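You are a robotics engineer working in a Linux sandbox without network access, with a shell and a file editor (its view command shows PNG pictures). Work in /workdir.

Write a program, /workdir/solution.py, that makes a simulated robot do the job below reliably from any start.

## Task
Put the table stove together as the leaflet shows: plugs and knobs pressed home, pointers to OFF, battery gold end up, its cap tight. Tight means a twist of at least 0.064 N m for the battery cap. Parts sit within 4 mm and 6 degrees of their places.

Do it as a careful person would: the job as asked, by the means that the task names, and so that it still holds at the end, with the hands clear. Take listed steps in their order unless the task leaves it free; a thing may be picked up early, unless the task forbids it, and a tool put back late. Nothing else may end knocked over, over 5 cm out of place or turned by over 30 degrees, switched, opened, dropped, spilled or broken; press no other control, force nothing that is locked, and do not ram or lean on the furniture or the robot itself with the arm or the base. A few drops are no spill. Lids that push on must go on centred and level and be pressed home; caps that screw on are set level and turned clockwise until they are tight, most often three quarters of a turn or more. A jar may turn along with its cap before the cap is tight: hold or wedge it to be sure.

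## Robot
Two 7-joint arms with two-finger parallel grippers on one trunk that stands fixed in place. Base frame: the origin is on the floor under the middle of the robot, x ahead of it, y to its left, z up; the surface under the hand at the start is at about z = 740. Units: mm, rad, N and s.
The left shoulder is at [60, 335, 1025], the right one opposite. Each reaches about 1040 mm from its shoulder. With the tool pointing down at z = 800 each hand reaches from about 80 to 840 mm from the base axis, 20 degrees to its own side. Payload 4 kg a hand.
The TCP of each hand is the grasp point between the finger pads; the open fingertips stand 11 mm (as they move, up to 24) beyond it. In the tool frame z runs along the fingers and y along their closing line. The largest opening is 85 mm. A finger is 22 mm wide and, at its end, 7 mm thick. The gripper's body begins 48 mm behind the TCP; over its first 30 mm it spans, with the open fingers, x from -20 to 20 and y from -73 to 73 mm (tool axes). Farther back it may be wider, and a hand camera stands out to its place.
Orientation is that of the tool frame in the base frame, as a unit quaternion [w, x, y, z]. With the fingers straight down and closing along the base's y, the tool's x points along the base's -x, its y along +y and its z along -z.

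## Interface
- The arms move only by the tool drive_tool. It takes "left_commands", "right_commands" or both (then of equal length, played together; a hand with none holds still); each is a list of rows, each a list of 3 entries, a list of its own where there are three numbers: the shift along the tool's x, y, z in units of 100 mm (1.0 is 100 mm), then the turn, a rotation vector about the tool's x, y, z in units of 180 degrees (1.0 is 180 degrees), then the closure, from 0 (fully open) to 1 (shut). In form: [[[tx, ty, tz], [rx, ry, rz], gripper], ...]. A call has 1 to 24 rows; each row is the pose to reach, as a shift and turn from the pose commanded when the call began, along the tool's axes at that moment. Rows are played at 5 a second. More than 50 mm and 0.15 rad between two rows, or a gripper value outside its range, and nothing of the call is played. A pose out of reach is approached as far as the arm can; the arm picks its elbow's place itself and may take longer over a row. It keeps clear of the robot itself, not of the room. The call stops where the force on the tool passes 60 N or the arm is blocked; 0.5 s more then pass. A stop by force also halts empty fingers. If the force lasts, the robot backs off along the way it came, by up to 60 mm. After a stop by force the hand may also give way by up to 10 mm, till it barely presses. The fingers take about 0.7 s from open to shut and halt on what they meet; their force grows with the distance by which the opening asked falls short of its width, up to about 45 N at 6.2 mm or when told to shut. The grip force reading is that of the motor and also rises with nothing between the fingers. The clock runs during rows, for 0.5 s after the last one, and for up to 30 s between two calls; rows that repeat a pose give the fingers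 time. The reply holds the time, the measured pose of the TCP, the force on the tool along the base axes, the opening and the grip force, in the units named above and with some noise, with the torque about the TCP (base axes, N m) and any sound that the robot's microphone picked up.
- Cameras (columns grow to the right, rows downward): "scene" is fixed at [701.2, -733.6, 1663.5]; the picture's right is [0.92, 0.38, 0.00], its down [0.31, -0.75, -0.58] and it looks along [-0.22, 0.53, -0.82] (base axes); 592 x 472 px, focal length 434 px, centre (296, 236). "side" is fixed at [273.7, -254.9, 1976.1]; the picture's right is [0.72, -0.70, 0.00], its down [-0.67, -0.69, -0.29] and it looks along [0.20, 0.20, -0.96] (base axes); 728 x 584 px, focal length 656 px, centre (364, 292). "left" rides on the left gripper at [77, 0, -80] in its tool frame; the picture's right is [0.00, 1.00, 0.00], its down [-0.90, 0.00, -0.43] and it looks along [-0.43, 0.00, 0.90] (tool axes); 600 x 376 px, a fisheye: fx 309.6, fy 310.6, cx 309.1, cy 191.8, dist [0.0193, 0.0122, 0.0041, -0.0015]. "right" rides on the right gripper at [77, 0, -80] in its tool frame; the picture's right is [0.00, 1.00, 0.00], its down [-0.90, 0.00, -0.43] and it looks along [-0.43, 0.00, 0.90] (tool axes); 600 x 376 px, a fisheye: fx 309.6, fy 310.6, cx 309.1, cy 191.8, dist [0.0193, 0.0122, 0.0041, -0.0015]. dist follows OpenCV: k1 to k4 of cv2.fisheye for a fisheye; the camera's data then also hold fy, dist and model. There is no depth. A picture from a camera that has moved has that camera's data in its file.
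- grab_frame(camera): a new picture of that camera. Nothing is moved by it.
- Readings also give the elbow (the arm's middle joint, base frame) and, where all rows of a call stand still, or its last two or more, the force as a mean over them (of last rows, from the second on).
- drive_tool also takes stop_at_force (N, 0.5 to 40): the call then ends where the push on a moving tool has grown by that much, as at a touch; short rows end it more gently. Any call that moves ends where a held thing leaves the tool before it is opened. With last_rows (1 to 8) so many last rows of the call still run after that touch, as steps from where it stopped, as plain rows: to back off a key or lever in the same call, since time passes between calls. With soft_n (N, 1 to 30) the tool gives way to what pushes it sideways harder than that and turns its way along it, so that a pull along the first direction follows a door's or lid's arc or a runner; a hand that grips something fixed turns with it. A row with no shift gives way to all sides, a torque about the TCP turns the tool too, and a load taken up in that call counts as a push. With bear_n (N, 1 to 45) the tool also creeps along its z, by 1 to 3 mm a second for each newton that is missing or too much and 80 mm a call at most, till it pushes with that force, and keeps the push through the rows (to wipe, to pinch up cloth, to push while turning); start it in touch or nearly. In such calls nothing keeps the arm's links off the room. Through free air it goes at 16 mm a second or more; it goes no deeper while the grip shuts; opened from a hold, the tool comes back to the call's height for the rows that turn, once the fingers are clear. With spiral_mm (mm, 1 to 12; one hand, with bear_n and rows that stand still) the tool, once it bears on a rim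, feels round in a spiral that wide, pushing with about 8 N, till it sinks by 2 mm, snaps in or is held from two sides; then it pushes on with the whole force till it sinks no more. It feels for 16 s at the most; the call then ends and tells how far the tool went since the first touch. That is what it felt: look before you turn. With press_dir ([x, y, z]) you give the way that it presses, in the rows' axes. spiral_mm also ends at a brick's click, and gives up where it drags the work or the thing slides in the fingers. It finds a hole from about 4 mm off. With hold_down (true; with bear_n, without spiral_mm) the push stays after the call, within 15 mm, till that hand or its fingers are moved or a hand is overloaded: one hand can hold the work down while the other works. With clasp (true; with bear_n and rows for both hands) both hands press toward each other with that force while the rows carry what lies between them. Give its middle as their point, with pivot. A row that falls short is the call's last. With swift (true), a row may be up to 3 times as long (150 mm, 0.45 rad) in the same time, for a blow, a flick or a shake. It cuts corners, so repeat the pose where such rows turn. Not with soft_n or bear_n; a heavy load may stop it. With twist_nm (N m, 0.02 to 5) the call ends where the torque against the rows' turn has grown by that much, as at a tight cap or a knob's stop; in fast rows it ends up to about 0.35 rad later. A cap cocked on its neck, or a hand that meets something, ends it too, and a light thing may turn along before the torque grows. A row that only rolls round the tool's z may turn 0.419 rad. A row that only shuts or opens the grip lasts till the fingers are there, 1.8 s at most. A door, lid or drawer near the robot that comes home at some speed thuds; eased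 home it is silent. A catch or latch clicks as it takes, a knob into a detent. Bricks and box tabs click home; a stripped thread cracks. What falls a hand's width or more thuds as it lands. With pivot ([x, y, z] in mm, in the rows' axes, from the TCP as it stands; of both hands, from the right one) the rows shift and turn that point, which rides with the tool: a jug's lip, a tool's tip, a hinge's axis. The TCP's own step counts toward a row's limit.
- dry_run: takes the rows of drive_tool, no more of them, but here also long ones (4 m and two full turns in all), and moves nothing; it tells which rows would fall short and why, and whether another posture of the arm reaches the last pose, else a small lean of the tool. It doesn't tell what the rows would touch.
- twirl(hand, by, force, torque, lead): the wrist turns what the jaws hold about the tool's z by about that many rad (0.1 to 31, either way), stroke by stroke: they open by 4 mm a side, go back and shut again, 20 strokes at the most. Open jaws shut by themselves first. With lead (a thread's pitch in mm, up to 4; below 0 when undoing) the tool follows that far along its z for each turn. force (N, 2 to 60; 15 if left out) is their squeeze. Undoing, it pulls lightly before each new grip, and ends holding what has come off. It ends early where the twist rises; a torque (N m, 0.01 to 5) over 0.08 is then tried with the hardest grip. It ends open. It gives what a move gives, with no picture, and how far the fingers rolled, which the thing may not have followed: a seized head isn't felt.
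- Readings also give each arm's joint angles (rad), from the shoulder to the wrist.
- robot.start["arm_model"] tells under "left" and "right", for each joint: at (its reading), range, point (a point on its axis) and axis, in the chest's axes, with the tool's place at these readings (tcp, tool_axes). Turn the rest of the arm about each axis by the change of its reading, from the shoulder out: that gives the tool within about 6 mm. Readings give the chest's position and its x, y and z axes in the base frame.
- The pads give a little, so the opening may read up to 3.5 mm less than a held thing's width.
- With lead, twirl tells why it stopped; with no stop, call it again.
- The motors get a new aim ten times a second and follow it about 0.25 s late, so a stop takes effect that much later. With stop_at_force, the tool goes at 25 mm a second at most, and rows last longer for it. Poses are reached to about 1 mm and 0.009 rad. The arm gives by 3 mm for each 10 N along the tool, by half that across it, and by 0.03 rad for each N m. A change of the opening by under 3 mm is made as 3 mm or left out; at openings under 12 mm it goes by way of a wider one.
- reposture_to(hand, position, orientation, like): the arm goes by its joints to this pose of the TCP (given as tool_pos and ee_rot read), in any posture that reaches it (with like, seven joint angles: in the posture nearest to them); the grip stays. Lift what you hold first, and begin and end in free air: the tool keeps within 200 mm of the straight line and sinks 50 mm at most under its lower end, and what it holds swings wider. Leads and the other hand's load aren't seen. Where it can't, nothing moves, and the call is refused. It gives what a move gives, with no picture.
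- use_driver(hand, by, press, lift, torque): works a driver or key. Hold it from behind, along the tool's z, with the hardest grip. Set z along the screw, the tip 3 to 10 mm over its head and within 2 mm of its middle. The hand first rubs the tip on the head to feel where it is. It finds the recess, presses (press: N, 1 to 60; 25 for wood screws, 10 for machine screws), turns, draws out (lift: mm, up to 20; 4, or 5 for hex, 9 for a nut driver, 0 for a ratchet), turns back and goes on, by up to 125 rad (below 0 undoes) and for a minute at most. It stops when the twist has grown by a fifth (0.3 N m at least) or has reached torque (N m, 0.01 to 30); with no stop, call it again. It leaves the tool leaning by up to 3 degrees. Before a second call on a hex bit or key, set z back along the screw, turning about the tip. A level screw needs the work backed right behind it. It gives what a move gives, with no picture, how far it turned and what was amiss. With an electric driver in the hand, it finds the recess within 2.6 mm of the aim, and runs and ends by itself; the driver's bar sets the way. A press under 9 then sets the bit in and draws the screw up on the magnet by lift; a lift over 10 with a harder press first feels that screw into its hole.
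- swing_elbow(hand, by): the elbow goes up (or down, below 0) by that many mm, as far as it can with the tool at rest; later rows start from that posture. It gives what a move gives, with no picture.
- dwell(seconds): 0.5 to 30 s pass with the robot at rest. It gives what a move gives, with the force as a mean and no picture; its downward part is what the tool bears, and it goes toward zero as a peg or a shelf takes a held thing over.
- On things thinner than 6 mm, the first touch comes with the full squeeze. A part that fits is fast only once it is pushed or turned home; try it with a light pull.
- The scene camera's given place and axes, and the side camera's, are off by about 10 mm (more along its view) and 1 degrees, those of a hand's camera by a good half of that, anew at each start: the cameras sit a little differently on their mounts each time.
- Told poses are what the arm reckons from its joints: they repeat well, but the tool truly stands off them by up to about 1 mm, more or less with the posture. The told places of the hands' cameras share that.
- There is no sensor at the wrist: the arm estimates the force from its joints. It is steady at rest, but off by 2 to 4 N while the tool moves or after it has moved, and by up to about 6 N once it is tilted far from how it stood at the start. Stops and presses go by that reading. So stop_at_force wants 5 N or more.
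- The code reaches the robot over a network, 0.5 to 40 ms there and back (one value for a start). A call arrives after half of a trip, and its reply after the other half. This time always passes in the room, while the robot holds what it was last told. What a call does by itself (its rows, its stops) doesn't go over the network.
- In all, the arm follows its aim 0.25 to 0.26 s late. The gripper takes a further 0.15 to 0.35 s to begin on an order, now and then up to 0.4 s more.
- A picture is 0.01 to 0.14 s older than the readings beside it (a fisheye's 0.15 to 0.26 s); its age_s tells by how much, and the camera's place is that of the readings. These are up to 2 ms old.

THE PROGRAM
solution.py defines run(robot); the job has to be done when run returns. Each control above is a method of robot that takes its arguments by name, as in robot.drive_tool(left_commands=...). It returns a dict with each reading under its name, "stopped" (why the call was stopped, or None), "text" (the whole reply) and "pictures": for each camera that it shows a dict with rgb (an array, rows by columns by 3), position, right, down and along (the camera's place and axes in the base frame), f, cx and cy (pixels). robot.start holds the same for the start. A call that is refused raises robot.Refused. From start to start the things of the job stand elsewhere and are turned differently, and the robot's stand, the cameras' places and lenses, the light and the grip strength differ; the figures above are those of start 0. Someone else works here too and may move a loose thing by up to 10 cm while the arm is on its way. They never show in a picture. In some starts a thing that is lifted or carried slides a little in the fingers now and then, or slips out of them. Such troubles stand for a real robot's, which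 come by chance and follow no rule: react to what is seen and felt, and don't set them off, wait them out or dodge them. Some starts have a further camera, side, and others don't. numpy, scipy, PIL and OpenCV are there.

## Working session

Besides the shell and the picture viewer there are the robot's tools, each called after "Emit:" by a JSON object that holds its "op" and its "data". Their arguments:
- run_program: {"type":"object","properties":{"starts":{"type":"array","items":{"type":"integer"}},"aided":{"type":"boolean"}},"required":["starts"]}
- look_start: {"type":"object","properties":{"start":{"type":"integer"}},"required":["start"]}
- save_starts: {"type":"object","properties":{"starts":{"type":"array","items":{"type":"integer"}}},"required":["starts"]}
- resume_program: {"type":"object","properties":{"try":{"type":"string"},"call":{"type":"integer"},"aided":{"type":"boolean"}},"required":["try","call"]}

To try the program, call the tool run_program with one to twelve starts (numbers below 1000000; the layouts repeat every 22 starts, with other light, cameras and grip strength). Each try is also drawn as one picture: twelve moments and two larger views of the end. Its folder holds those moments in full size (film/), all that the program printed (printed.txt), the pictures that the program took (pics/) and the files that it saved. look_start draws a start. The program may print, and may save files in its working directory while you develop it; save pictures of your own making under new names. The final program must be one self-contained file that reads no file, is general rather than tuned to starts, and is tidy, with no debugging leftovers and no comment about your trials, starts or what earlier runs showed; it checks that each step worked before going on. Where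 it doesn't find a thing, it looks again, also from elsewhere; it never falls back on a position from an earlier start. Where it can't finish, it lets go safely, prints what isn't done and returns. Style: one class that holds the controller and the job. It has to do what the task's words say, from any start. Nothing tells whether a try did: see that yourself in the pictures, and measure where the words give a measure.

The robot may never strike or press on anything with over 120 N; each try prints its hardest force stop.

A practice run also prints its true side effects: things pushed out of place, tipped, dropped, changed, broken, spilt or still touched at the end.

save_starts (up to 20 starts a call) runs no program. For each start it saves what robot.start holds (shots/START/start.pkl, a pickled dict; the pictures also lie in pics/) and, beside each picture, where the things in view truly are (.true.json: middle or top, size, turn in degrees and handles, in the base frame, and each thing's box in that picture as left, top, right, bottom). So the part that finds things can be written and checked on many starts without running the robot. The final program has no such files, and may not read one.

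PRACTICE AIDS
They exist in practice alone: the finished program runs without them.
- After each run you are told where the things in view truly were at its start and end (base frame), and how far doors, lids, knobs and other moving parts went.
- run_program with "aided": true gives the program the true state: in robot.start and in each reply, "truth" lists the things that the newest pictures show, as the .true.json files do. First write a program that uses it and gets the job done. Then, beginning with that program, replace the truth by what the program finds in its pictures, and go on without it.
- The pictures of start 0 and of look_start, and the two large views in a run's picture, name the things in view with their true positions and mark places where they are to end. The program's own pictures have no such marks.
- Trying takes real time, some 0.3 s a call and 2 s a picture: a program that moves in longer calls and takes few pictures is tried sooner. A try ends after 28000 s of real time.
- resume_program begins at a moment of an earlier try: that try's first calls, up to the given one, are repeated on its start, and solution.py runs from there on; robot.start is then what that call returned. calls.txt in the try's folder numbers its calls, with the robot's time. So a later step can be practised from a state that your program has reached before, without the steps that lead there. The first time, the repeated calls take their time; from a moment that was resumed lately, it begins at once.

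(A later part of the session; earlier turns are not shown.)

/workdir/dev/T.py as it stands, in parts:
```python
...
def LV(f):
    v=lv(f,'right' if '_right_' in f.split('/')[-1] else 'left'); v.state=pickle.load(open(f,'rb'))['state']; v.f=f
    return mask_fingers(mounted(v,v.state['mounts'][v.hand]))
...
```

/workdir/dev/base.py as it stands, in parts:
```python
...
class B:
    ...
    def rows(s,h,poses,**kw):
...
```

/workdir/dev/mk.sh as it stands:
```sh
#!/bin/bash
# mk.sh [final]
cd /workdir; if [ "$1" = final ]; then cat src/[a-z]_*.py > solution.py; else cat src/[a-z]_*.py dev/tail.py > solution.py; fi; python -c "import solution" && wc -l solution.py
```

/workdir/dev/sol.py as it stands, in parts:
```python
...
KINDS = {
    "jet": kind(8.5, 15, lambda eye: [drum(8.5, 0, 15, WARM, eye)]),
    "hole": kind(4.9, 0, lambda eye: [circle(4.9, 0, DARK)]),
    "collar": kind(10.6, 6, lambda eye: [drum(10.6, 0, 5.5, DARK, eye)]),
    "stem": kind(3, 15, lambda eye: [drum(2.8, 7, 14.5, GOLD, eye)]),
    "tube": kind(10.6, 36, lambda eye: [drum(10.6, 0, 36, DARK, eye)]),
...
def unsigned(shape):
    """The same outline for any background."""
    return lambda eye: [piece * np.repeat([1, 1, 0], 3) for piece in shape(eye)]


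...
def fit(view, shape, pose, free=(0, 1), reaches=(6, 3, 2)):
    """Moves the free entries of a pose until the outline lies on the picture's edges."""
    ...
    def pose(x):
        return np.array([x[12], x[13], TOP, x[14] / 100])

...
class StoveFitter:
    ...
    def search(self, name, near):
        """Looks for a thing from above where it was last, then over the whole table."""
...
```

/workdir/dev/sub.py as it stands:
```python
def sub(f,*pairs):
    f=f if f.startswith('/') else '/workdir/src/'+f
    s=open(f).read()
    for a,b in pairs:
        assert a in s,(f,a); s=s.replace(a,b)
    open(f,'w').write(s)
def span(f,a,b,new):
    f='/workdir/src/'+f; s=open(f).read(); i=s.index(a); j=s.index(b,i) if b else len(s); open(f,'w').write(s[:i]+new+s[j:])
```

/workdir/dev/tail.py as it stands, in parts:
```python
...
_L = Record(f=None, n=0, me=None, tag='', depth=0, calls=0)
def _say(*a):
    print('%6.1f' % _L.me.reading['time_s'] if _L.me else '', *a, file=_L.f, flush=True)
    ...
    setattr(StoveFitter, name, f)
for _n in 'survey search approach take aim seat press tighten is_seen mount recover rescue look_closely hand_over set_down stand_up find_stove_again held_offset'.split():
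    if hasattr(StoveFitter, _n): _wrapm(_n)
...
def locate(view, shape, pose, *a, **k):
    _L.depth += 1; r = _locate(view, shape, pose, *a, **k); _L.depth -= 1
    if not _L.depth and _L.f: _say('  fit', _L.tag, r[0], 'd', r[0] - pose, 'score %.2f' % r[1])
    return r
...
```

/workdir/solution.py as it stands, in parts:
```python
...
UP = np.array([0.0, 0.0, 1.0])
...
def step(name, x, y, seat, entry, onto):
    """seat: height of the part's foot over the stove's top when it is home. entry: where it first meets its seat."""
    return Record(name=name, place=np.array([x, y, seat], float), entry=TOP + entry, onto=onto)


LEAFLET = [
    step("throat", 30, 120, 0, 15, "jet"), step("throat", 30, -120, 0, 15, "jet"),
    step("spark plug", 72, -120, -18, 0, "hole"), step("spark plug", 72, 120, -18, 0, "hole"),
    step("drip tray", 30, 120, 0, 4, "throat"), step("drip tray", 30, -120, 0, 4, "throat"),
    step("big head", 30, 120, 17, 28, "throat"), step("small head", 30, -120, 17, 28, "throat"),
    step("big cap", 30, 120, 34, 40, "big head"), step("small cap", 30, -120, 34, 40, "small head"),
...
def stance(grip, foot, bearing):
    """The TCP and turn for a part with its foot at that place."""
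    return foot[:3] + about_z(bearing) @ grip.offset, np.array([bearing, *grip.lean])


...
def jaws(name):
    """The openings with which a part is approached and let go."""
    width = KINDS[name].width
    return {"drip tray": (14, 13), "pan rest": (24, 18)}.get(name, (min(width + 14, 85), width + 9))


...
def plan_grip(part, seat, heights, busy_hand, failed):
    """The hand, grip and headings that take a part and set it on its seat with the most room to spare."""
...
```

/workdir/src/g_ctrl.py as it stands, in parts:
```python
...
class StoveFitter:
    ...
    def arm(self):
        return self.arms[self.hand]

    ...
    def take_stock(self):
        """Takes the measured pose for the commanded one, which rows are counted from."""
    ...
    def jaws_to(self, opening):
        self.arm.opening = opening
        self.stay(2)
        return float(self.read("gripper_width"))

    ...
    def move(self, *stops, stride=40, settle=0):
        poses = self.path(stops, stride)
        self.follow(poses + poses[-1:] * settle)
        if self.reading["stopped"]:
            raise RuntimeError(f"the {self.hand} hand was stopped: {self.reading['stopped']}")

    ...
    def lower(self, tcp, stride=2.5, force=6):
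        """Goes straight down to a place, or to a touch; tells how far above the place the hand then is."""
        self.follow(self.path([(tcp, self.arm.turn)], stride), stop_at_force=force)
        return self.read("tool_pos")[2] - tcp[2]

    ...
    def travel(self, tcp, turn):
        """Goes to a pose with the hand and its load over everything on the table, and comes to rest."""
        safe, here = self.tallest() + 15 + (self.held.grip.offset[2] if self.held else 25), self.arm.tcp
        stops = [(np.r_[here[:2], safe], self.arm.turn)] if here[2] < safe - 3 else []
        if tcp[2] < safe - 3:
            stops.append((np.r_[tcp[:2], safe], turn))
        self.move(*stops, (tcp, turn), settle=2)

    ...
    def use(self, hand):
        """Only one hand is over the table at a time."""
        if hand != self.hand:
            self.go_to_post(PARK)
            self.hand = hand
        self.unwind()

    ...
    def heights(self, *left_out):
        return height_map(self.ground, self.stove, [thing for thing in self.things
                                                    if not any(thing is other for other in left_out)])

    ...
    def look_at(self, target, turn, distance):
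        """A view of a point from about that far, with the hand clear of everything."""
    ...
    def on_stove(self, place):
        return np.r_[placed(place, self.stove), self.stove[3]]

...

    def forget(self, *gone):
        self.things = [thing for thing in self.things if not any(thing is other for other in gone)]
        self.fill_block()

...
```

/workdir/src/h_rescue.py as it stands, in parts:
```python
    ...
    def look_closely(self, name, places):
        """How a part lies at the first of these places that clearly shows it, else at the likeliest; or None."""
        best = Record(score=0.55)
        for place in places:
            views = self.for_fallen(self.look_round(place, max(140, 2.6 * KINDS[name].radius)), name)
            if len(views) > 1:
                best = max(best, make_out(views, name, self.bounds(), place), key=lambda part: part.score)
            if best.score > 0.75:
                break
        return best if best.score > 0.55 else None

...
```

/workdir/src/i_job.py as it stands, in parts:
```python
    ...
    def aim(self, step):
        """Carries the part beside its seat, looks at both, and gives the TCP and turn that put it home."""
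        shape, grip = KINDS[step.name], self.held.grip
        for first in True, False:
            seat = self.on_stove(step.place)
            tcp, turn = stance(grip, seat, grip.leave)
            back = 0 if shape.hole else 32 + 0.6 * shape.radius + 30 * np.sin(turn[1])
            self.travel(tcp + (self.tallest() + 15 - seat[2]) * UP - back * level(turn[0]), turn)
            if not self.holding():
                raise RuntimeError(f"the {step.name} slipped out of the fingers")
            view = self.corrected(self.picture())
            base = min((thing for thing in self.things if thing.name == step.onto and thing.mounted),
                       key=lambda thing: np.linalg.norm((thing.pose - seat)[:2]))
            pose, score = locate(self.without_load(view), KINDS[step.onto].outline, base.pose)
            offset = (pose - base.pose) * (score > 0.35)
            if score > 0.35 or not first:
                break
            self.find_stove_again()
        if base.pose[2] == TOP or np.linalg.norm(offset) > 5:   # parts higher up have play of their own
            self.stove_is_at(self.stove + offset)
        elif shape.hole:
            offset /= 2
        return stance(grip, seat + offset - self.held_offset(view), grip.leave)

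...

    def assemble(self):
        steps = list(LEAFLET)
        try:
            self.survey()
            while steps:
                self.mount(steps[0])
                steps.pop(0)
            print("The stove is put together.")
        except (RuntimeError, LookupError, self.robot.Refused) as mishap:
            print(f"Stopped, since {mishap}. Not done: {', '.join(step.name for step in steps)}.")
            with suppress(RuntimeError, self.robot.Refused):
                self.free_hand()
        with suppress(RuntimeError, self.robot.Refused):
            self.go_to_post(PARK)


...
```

```bash
cd /workdir/dev; python sumlog.py -a ../runs/025_start54 | tail -7 | cut -c1-170; cat > t20.py <<'E'
from T import *
run=sys.argv[1]
for f in sorted(glob.glob(f'../runs/{run}/v*.pkl')):
    if not any(k in f for k in('aim','is_seen','inspect')): continue
    v=LV(f); out=''
    for t in v.state['things']:
        if t.name in('pan rest','drip tray') and t.mounted and (t.pose[1]-v.state['stove'][1])*float(sys.argv[2])>0:
            p,s=fit(v,unsigned(KINDS[t.name].outline),t.pose,(0,1,3) if t.name=='pan rest' else (0,1))
            if s>.35: out+=' %s %s %.2f'%(t.name[-4:],(p-t.pose)[:2].round(1),s)
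    if out: print(v.name,v.state['stove'][:2].round(1),out)
E
python t20.py 025_start54 -1
```

```text
 468 pan rest    ap(0.4,-0.5).82 ap(-0.1,-0.1).70 R0 ai(0.4,0.4).93 he(0.5,-0.4).54 he(0.0,0.0,0.1).53 is(1.4,-0.3).65
 503 chrome ring ap(0.6,0.2).95 ap(-0.1,0.0).93 R-0.1 ai(-0.9,-0.3).99 he(-0.1,0.2).86 he(0.6,0.6,0.9).90 is(-0.1,-0.4).55
 531 chrome ring ap(-1.3,0.1).97 ap(-0.1,0.1).79 R0 ai(-0.1,0.4).97 he(-0.5,-0.7).82 he(0.6,0.7,1.0).84 is(-1.9,-0.4).57
 556 knob        ap(-1.0,-0.4).80 ap(-0.1,0.4).85 L0 ai(0.8,-0.2).90 he(1.1,-0.0).81 he(-0.3,0.0,0.5).81 SPIRAL <snap> is(-0.0,0.2).75
 614 knob        ap(-0.4,0.0).85 ap(-0.1,-0.1).88 R0 ai(-1.7,0.5).92 he(-0.3,-0.0).91 he(0.5,0.0,1.0).91 <snap> is(0.1,-0.4).65
 656 battery     ap(0.2,0.2).92 ap(-0.2,-0.1).90 R0 ai(1.1,-0.5).87 he(-0.1,-0.2).93 he(0.2,0.1,0.5).95 is(0.3,0.2).51
 683 battery cap ap(-1.3,0.2).96 ap(0.1,-0.2).95 R0.20 ai(0.1,-0.2).91 he(-0.1,-0.2).96 he(-0.3,-0.3,-0.8).99 is(0.1,0.3).82
v036_right_is_seen-driptray [475.7 -13.1]  tray [-0.  -0.5] 0.55
v043_right_aim-smallhead [475.6 -12.8]  tray [ 0.5 -0.2] 0.47
v044_right_is_seen-smallhead [476.1 -12.7]  tray [-0.4 -0.2] 0.47
v051_right_aim-smallcap [476.1 -12.7]  tray [-0.3 -0.3] 0.47
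v052_right_is_seen-smallcap [476.1 -12.7]  tray [-0.3 -0.3] 0.50
v055_right_aim-simmercap [476.1 -12.7]  tray [-0.5 -0. ] 0.44
v056_right_is_seen-simmercap [476.1 -12.7]  tray [-0.6  0.6] 0.55
v066_right_aim-panrest [476.1 -12.7]  tray [-0.4 -0.5] 0.49
v067_right_is_seen-panrest [476.1 -12.7]  tray [-0.4 -0. ] 0.68 rest [ 1.4 -0.3] 0.65
v070_right_aim-chromering [476.1 -12.7]  tray [-0.8 -0.8] 0.62 rest [ 1.5 -0.2] 0.53
v071_right_is_seen-chromering [475.2 -13. ]  tray [ 0.2 -0.3] 0.61 rest [2.6 0.4] 0.55
v074_right_aim-chromering [475.2 -13. ]  tray [0.1 0.6] 0.59 rest [2.3 0. ] 0.69
v075_right_is_seen-chromering [475.1 -12.6]  tray [-0.2 -0.3] 0.57 rest [ 2.3 -0.6] 0.60
v078_left_aim-knob [475.1 -12.6]  tray [0.7 0.3] 0.54 rest [ 3.1 -0.5] 0.56
v079_left_is_seen-knob [476.  -12.9]  tray [-0.4  0.9] 0.56 rest [ 2.1 -0. ] 0.53
v086_right_aim-battery [474.3 -12.3]  rest [-0.  -2.5] 0.39
v090_right_aim-batterycap [475.4 -12.8]  tray [-1.2  0.3] 0.39 rest [-1.2 -1.8] 0.53
v091_right_is_seen-batterycap [475.4 -13.1]  tray [-1.2  1. ] 0.64 rest [-1.6 -1.3] 0.58
```

```bash
cd /workdir; awk '$1>620 && $1<657' runs/025_start54/log.txt | sed -E 's/ +/ /g' | cut -c1-190; cd dev; cat > q.py <<'E'
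from T import *
import re
# rest offsets in last views of all runs vs when first inspected
for run in sorted(glob.glob('../runs/02[25]_*')):
    out=''
    for side in 1,-1:
        o=[]
        for f in sorted(glob.glob(run+'/v*.pkl')):
            if not re.search('(aim|is_seen|inspect)-(panrest|chrome|knob|battery)',f): continue
            v=LV(f)
            for t in v.state['things']:
                if t.name=='pan rest' and t.mounted and (t.pose[1]-v.state['stove'][1])*side>0:
                    p,s=fit(v,unsigned(KINDS[t.name].outline),t.pose,(0,1,3))
                    if s>.45: o.append((p-t.pose)[:2])
        if o: out+=' %s->%s'%(np.mean(o[:2],0).round(1),np.mean(o[-2:],0).round(1))
    print(run[-7:],out)
E
python q.py
```

```text
 621.6 . r 16 [321.4, -330.4, 834.9] F [1.5, -0.7, -0.2] w 30.1 q7 0.593 
 621.6 pic 80 right approach-knob
 621.6 fit approach-knob [ 358.48 -313.3 740. 6.7 ] d [-0.44 0. 0. -0. ] score 0.85
 623.1 . r 5 [358.6, -313.7, 835.1] F [-0.8, -0.1, 0.2] w 30.1 q7 0.534 
 625.5 . r 9 {'stop_at_force': 8} [358.4, -313.6, 797.0] F [-0.1, -0.1, -0.3] w 25.9 q7 0.572 
 626.4 . r 2 [358.5, -313.5, 797.2] F [-0.1, -0.2, -0.4] w 25.9 q7 0.572 
 626.4 pic 81 right approach-knob
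 626.4 fit approach-knob [ 358.36 -313.43 740. 6.7 ] d [-0.12 -0.13 0. 0. ] score 0.88
 626.4 < approach knob ({knob [ 358.48 -313.3 740. 6.7 ] False 0.86} {right (0 0.00) [ 0. 0. 38.7] 6.70 0.01 0.59 12})
 626.4 > take knob
 627.9 . r 5 {'stop_at_force': 8} [359.2, -314.0, 778.4] F [0.0, 0.0, 0.2] w 25.9 q7 0.592 
 629.2 . r 2 [359.2, -314.0, 778.3] F [0.0, -0.1, 0.2] w 12.1 q7 0.592 
 630.7 . r 5 [358.5, -314.0, 802.6] F [0.2, -0.2, -1.4] w 12.1 q7 0.564 
 630.7 > seat knob
 630.7 > aim knob
 634.0 . r 14 [335.7, -59.9, 918.9] F [0.4, -0.3, 0.0] w 12.1 q7 -0.703 
 634.0 pic 82 right aim-knob
 634.0 fit aim-knob [376.85 -58.6 802. 0.01] d [-1.7 0.54 0. 0. ] score 0.92
 634.0 > held_offset 
 634.0 fit held_offset- [334.71 -59.93 879.51 0.01] d [-0.27 -0.03 0. 0. ] score 0.91
 634.0 fit held_offset- [335.25 -59.92 880.55 0.01] d [0.53 0.01 1.04 0. ] score 0.91
 634.0 < held_offset [0.01 0. 0.34 0. ]
 634.0 < aim knob ([376.84 -58.6 846.96] [0.01 0. 0. ])
 636.2 . r 8 [377.2, -58.4, 864.4] F [-0.1, -0.2, -0.3] w 12.1 q7 -0.593 
 638.4 . r 11 {'stop_at_force': 6} [377.4, -58.8, 848.8] F [0.7, 0.1, 0.6] w 12.1 q7 -0.586 STOP stopped in row 9 (right hand): the force on the tool changed by as much as was asked 
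 639.7 . r 2 [377.4, -58.8, 848.8] F [0.8, 0.2, 0.1] w 20.9 q7 -0.586 
 641.0 . r 4 [377.1, -58.1, 874.8] F [0.8, -0.4, -1.1] w 20.9 q7 -0.6 
 641.0 > press knob
 643.2 . r 5 [377.1, -59.0, 874.7] F [-0.1, 0.0, 0.2] w 0.0 q7 -0.599 
 645.0 . r 10 {'stop_at_force': 6} [377.4, -58.9, 862.8] F [-1.0, 0.0, 2.5] w 0.0 q7 -0.593 STOP stopped in row 7 (right hand): the force on the tool changed by as much as was asked 
 646.1 . r 3 [377.2, -59.0, 862.7] F [-0.5, 0.3, 7.4] w 0.0 q7 -0.593 
 647.2 . r 3 [377.2, -58.9, 862.6] F [-1.4, -0.7, 13.6] w 0.0 q7 -0.593 
 648.3 . r 3 [377.1, -59.0, 862.6] F [-1.0, -0.5, 19.2] w 0.0 q7 -0.592 
 649.4 . r 3 [377.2, -58.9, 862.5] F [-2.0, -1.6, 25.3] w 0.0 q7 -0.592 
 650.5 . r 3 [377.2, -59.4, 861.5] F [-0.9, -2.2, 28.0] w 0.0 q7 -0.59 heard: snap
 651.9 . r 4 [377.3, -59.2, 862.5] F [0.1, 0.1, 1.0] w 0.0 q7 -0.593 
 653.2 . r 2 [377.3, -59.2, 862.6] F [0.1, 0.1, 1.0] w 16.0 q7 -0.593 
 654.3 . r 3 [377.2, -58.8, 888.0] F [0.9, -0.8, 0.6] w 16.0 q7 -0.606 
 654.3 > is_seen knob
 656.2 . r 7 [332.8, -59.6, 906.9] F [1.1, -0.7, 0.8] w 16.0 q7 -0.698 
 656.2 pic 83 right is_seen-knob
 656.2 fit is_seen-knob [376.98 -59.02 809. 0. ] d [ 0.13 -0.42 0. -0.01] score 0.65
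 656.2 < is_seen knob True
 656.2 > mount battery
 656.2 > approach battery
start40  [ 0.3 -0.5]->[ 0.3 -1.8] [0.9 0. ]->[1.  0.1]
start41  [0.8 1.5]->[ 1.3 -0.3] [-0.2  0.2]->[-0.7  0.1]
start42  [1.2 0.2]->[ 0.4 -0.6] [-0.   0.8]->[-0.5  1.4]
start43  [1.2 0.6]->[-0.2 -0. ] [0.4 0.8]->[-0.2 -0.1]
start44  [0.9 0.2]->[-0.  -0.4] [ 0.7 -0.1]->[0.7 0.3]
start45 
start46 
start47  [-0.6  1.6]->[ 0.2 -1.4] [ 2.1 -0.9]->[ 2.5 -1.4]
start48  [0.9 0.6]->[0.9 0.5] [-0.5 -0.1]->[ 0.6 -0.8]
start49  [ 1.7 -0.6]->[ 1.7 -0.6] [ 0.1 -1.2]->[ 0.5 -1.2]
start50  [ 0.1 -0.6]->[-1.1 -2.3] [ 0.8 -0. ]->[ 0.5 -1.4]
start51 
start45  [-0.2 -0.3]->[ 0.3 -0.7] [0.9 0.5]->[ 1.3 -0.4]
start46  [0.3 1.6]->[1.  1.7] [-0.   1.5]->[0.5 0.8]
start51  [0.6 0. ]->[-1.1 -0.9] [0.4 0.2]->[-0.8 -0.8]
start52  [0.6 0.2]->[ 1.5 -0.3] [0.7 0.2]->[ 1.5 -0.2]
start53  [1.1 1.2]->[1.3 1.4] [-0.1 -0.4]->[0.5 0.4]
start54  [0.8 0.6]->[0.8 0.6] [ 1.5 -0.3]->[-1.4 -1.6]
start55  [ 2.2 -0.3]->[ 2.2 -0.3] [1.1 1.2]->[0.7 1.9]
start56  [-0.5 -0.1]->[-1.5 -0.1] [0.8 1. ]->[0.4 0.5]
start57  [ 1.1 -0.4]->[ 1.3 -1.3] [1.9 1. ]->[1.3 0.7]
start58  [ 0.4 -0.3]->[ 0.4 -1.2] [ 0.8 -0.1]->[1.  0.7]
start59  [-0.4  0.7]->[0.2 0. ] [ 0.1 -0.7]->[ 0.1 -1.3]
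start60  [1.1 0.9]->[1.1 0.9] [ 0.5 -0.1]->[0.5 0.3]
```

```bash
cd /workdir; cat > dev/slips.py <<'E'
import glob,re,sys
for f in sorted(x for a in sys.argv[1:] for x in glob.glob(f'runs/{a}*/log.txt')):
    for l in open(f):
        if '> take' in l: t0=float(l.split()[0]); name=l.split('take')[1].strip(); ph='take'; p0=None
        if '> aim' in l: ph='aim'
        if '< aim' in l: ph='seat'
        if '> stand_up' in l: ph='standup'
        m=re.search(r'\. [lr] .*?\[(.*?)\] F',l)
        if m and 'p0' in dir() and p0 is None: p0=eval(m[1])
        if m and 'left the tool' in l: p=eval(m[1]); print(f[5:-8],name,ph,'%.1fs'%(float(l.split()[0])-t0),'dxy %d dz %d'%(((p[0]-p0[0])**2+(p[1]-p0[1])**2)**.5,p[2]-p0[2]),end=' | ')
E
python dev/slips.py 019 022 023 024 025
```

```text
019_start13 knob aim 6.8s dxy 47 dz 142 | 019_start20 small cap aim 7.4s dxy 212 dz 124 | 019_start20 simmer cap aim 6.7s dxy 191 dz 123 | 019_start22 pan rest aim 6.2s dxy 19 dz 133 | 019_start3 drip tray take 4.3s dxy 0 dz 24 | 019_start3 pan rest take 4.4s dxy 0 dz 25 | 019_start7 small head take 5.0s dxy 0 dz 24 | 022_start42 throat take 5.3s dxy 0 dz 24 | 022_start42 chrome ring aim 6.9s dxy 37 dz 141 | 022_start45 small cap aim 6.3s dxy 3 dz 125 | 022_start46 throat aim 7.0s dxy 20 dz 117 | 022_start50 throat take 4.8s dxy 0 dz 25 | 022_start50 drip tray take 4.3s dxy 1 dz 23 | 022_start51 drip tray aim 6.8s dxy 273 dz 116 | 024_start12 throat take 4.6s dxy 0 dz 23 | 024_start7 simmer cap take 4.1s dxy 0 dz 24 | 025_start45 small cap take 5.1s dxy 1 dz 23 | 025_start46 pan rest aim 7.1s dxy 218 dz 141 | 025_start51 throat aim 7.5s dxy 184 dz 117 | 025_start51 knob aim 7.1s dxy 66 dz 140 | 025_start52 throat aim 6.1s dxy 0 dz 116 | 025_start52 big cap aim 6.8s dxy 32 dz 116 | 025_start52 pan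 rest aim 6.1s dxy 1 dz 141 | 025_start53 throat take 5.2s dxy 0 dz 24 | 025_start58 simmer cap aim 5.4s dxy 1 dz 126 | 025_start58 pan rest aim 6.0s dxy 0 dz 141 | 
```

```bash
cd /workdir/dev; cat > q.py <<'E'
from sub import *
sub('i_job.py',('''            base = min((thing for thing in self.things if thing.name == step.onto and thing.mounted),
                       key=lambda thing: np.linalg.norm((thing.pose - seat)[:2]))
''','''            base = self.mounted_at(seat, step.onto)
'''),
('''    def assemble(self):''','''    def centre(self, step):
        """A pan rest stands loose: if it is seen off the middle of its burner, it is drawn back there."""
        seat = self.on_stove(step.place)
        rest, cap = self.mounted_at(seat, step.name), self.mounted_at(seat, step.onto)
        grip = plan_grip(rest, seat, self.heights(rest), self.hand, [])
        self.use(grip.hand)
        self.arm.opening = opening = jaws(rest.name)[0]
        for _ in range(3):
            view = self.look_at(seat[:3], stance(grip, seat, grip.take)[1], 250)
            pose, score = locate(view, rest_outline, seat, with_yaw=True)
            off = (pose - seat - (locate(view, KINDS[cap.name].outline, cap.pose)[0] - cap.pose) / 2)[:3]
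            if score < 0.45 or np.linalg.norm(off) < 2.2:
                return
            tcp, turn = stance(grip, pose, grip.take + pose[3] - seat[3])
            self.travel(tcp + 25 * UP, turn)
            if self.lower(tcp, stride=5, force=8) < 3 and abs(self.jaws_to(0) - grip.width) < 3:
                self.move((tcp - off + UP, turn), settle=1)
            self.jaws_to(opening)

    def assemble(self):'''),
('''            print("The stove is put''','''            for step in LEAFLET:
                if step.name == "pan rest":
                    self.centre(step)
            print("The stove is put'''))
sub('g_ctrl.py',('''    def forget(self''','''    def mounted_at(self, seat, name):
        return min((thing for thing in self.things if thing.name == name and thing.mounted),
                   key=lambda thing: np.hypot(*(thing.pose - seat)[:2]))

    def forget(self'''))
sub('h_rescue.py',('0.55)\n        for place','0.5)\n        for place'),('best.score > 0.55','best.score > 0.5'),('best.score > 0.75','best.score > 0.68'))
E
python q.py; cat > x_slip.py <<'E'


# ---- injected drops (development only)
_drive = StoveFitter.drive; _S = Record(rng=None, last=None, left=None, seen=[])
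def _slip_drive(self, rows, **o):
    if _S.rng is None: _S.rng = np.random.default_rng(int(abs(self.robot.start['left_tool_pos'][0]) * 10) + SEED)
    if self.held is not None and _L.tag.startswith(('take', 'aim')):
        if self.held is not _S.last:
            n = sum(t.mounted for t in self.things); _S.last = self.held
            _S.left = int(_S.rng.integers(3, 17)) if n not in _S.seen and _S.rng.random() < CHANCE.get(self.held.part.name, CHANCE['']) else None
            _S.seen.append(n)
        if _S.left is not None:
            if _S.left < len(rows):
                c = max(1 - (self.held.grip.width + 10) / 85, 0); k = _S.left; _S.left = None; rows = (list(rows) + [rows[-1]] * 4)[:k + 4]
                self.reading = self.robot.drive_tool(**{f"{self.hand}_commands": [[(a / 100).tolist(), (b / np.pi).tolist(), c if i >= k else 1.] for i, (a, b) in enumerate(rows)]})
                self.take_stock(); self.jaws_to(0); _say('DROP', self.held.part.name); raise RuntimeError('dropped ' + self.held.part.name)
            _S.left -= len(rows)
    _drive(self, rows, **o)
StoveFitter.drive = _slip_drive
E
sed -i 's/tighten is_seen/tighten centre is_seen/' tail.py
cat > mkslip.sh <<'E'
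#!/bin/bash
# mkslip.sh SEED "{'':.25,...}" : whole job with injected drops
cd /workdir; dev/mk.sh; echo "SEED,CHANCE=$1,$2" >> solution.py; cat dev/x_slip.py >> solution.py; python -c "import solution"
E
chmod +x mkslip.sh; ./mkslip.sh 1 "{'':.25,'spark plug':.35}"; cd ..; sed -i 's/norm(off) < 2.2/norm(off) < 1.2/' solution.py; cp -r src bak/src_026
```

```text
1739 solution.py
```

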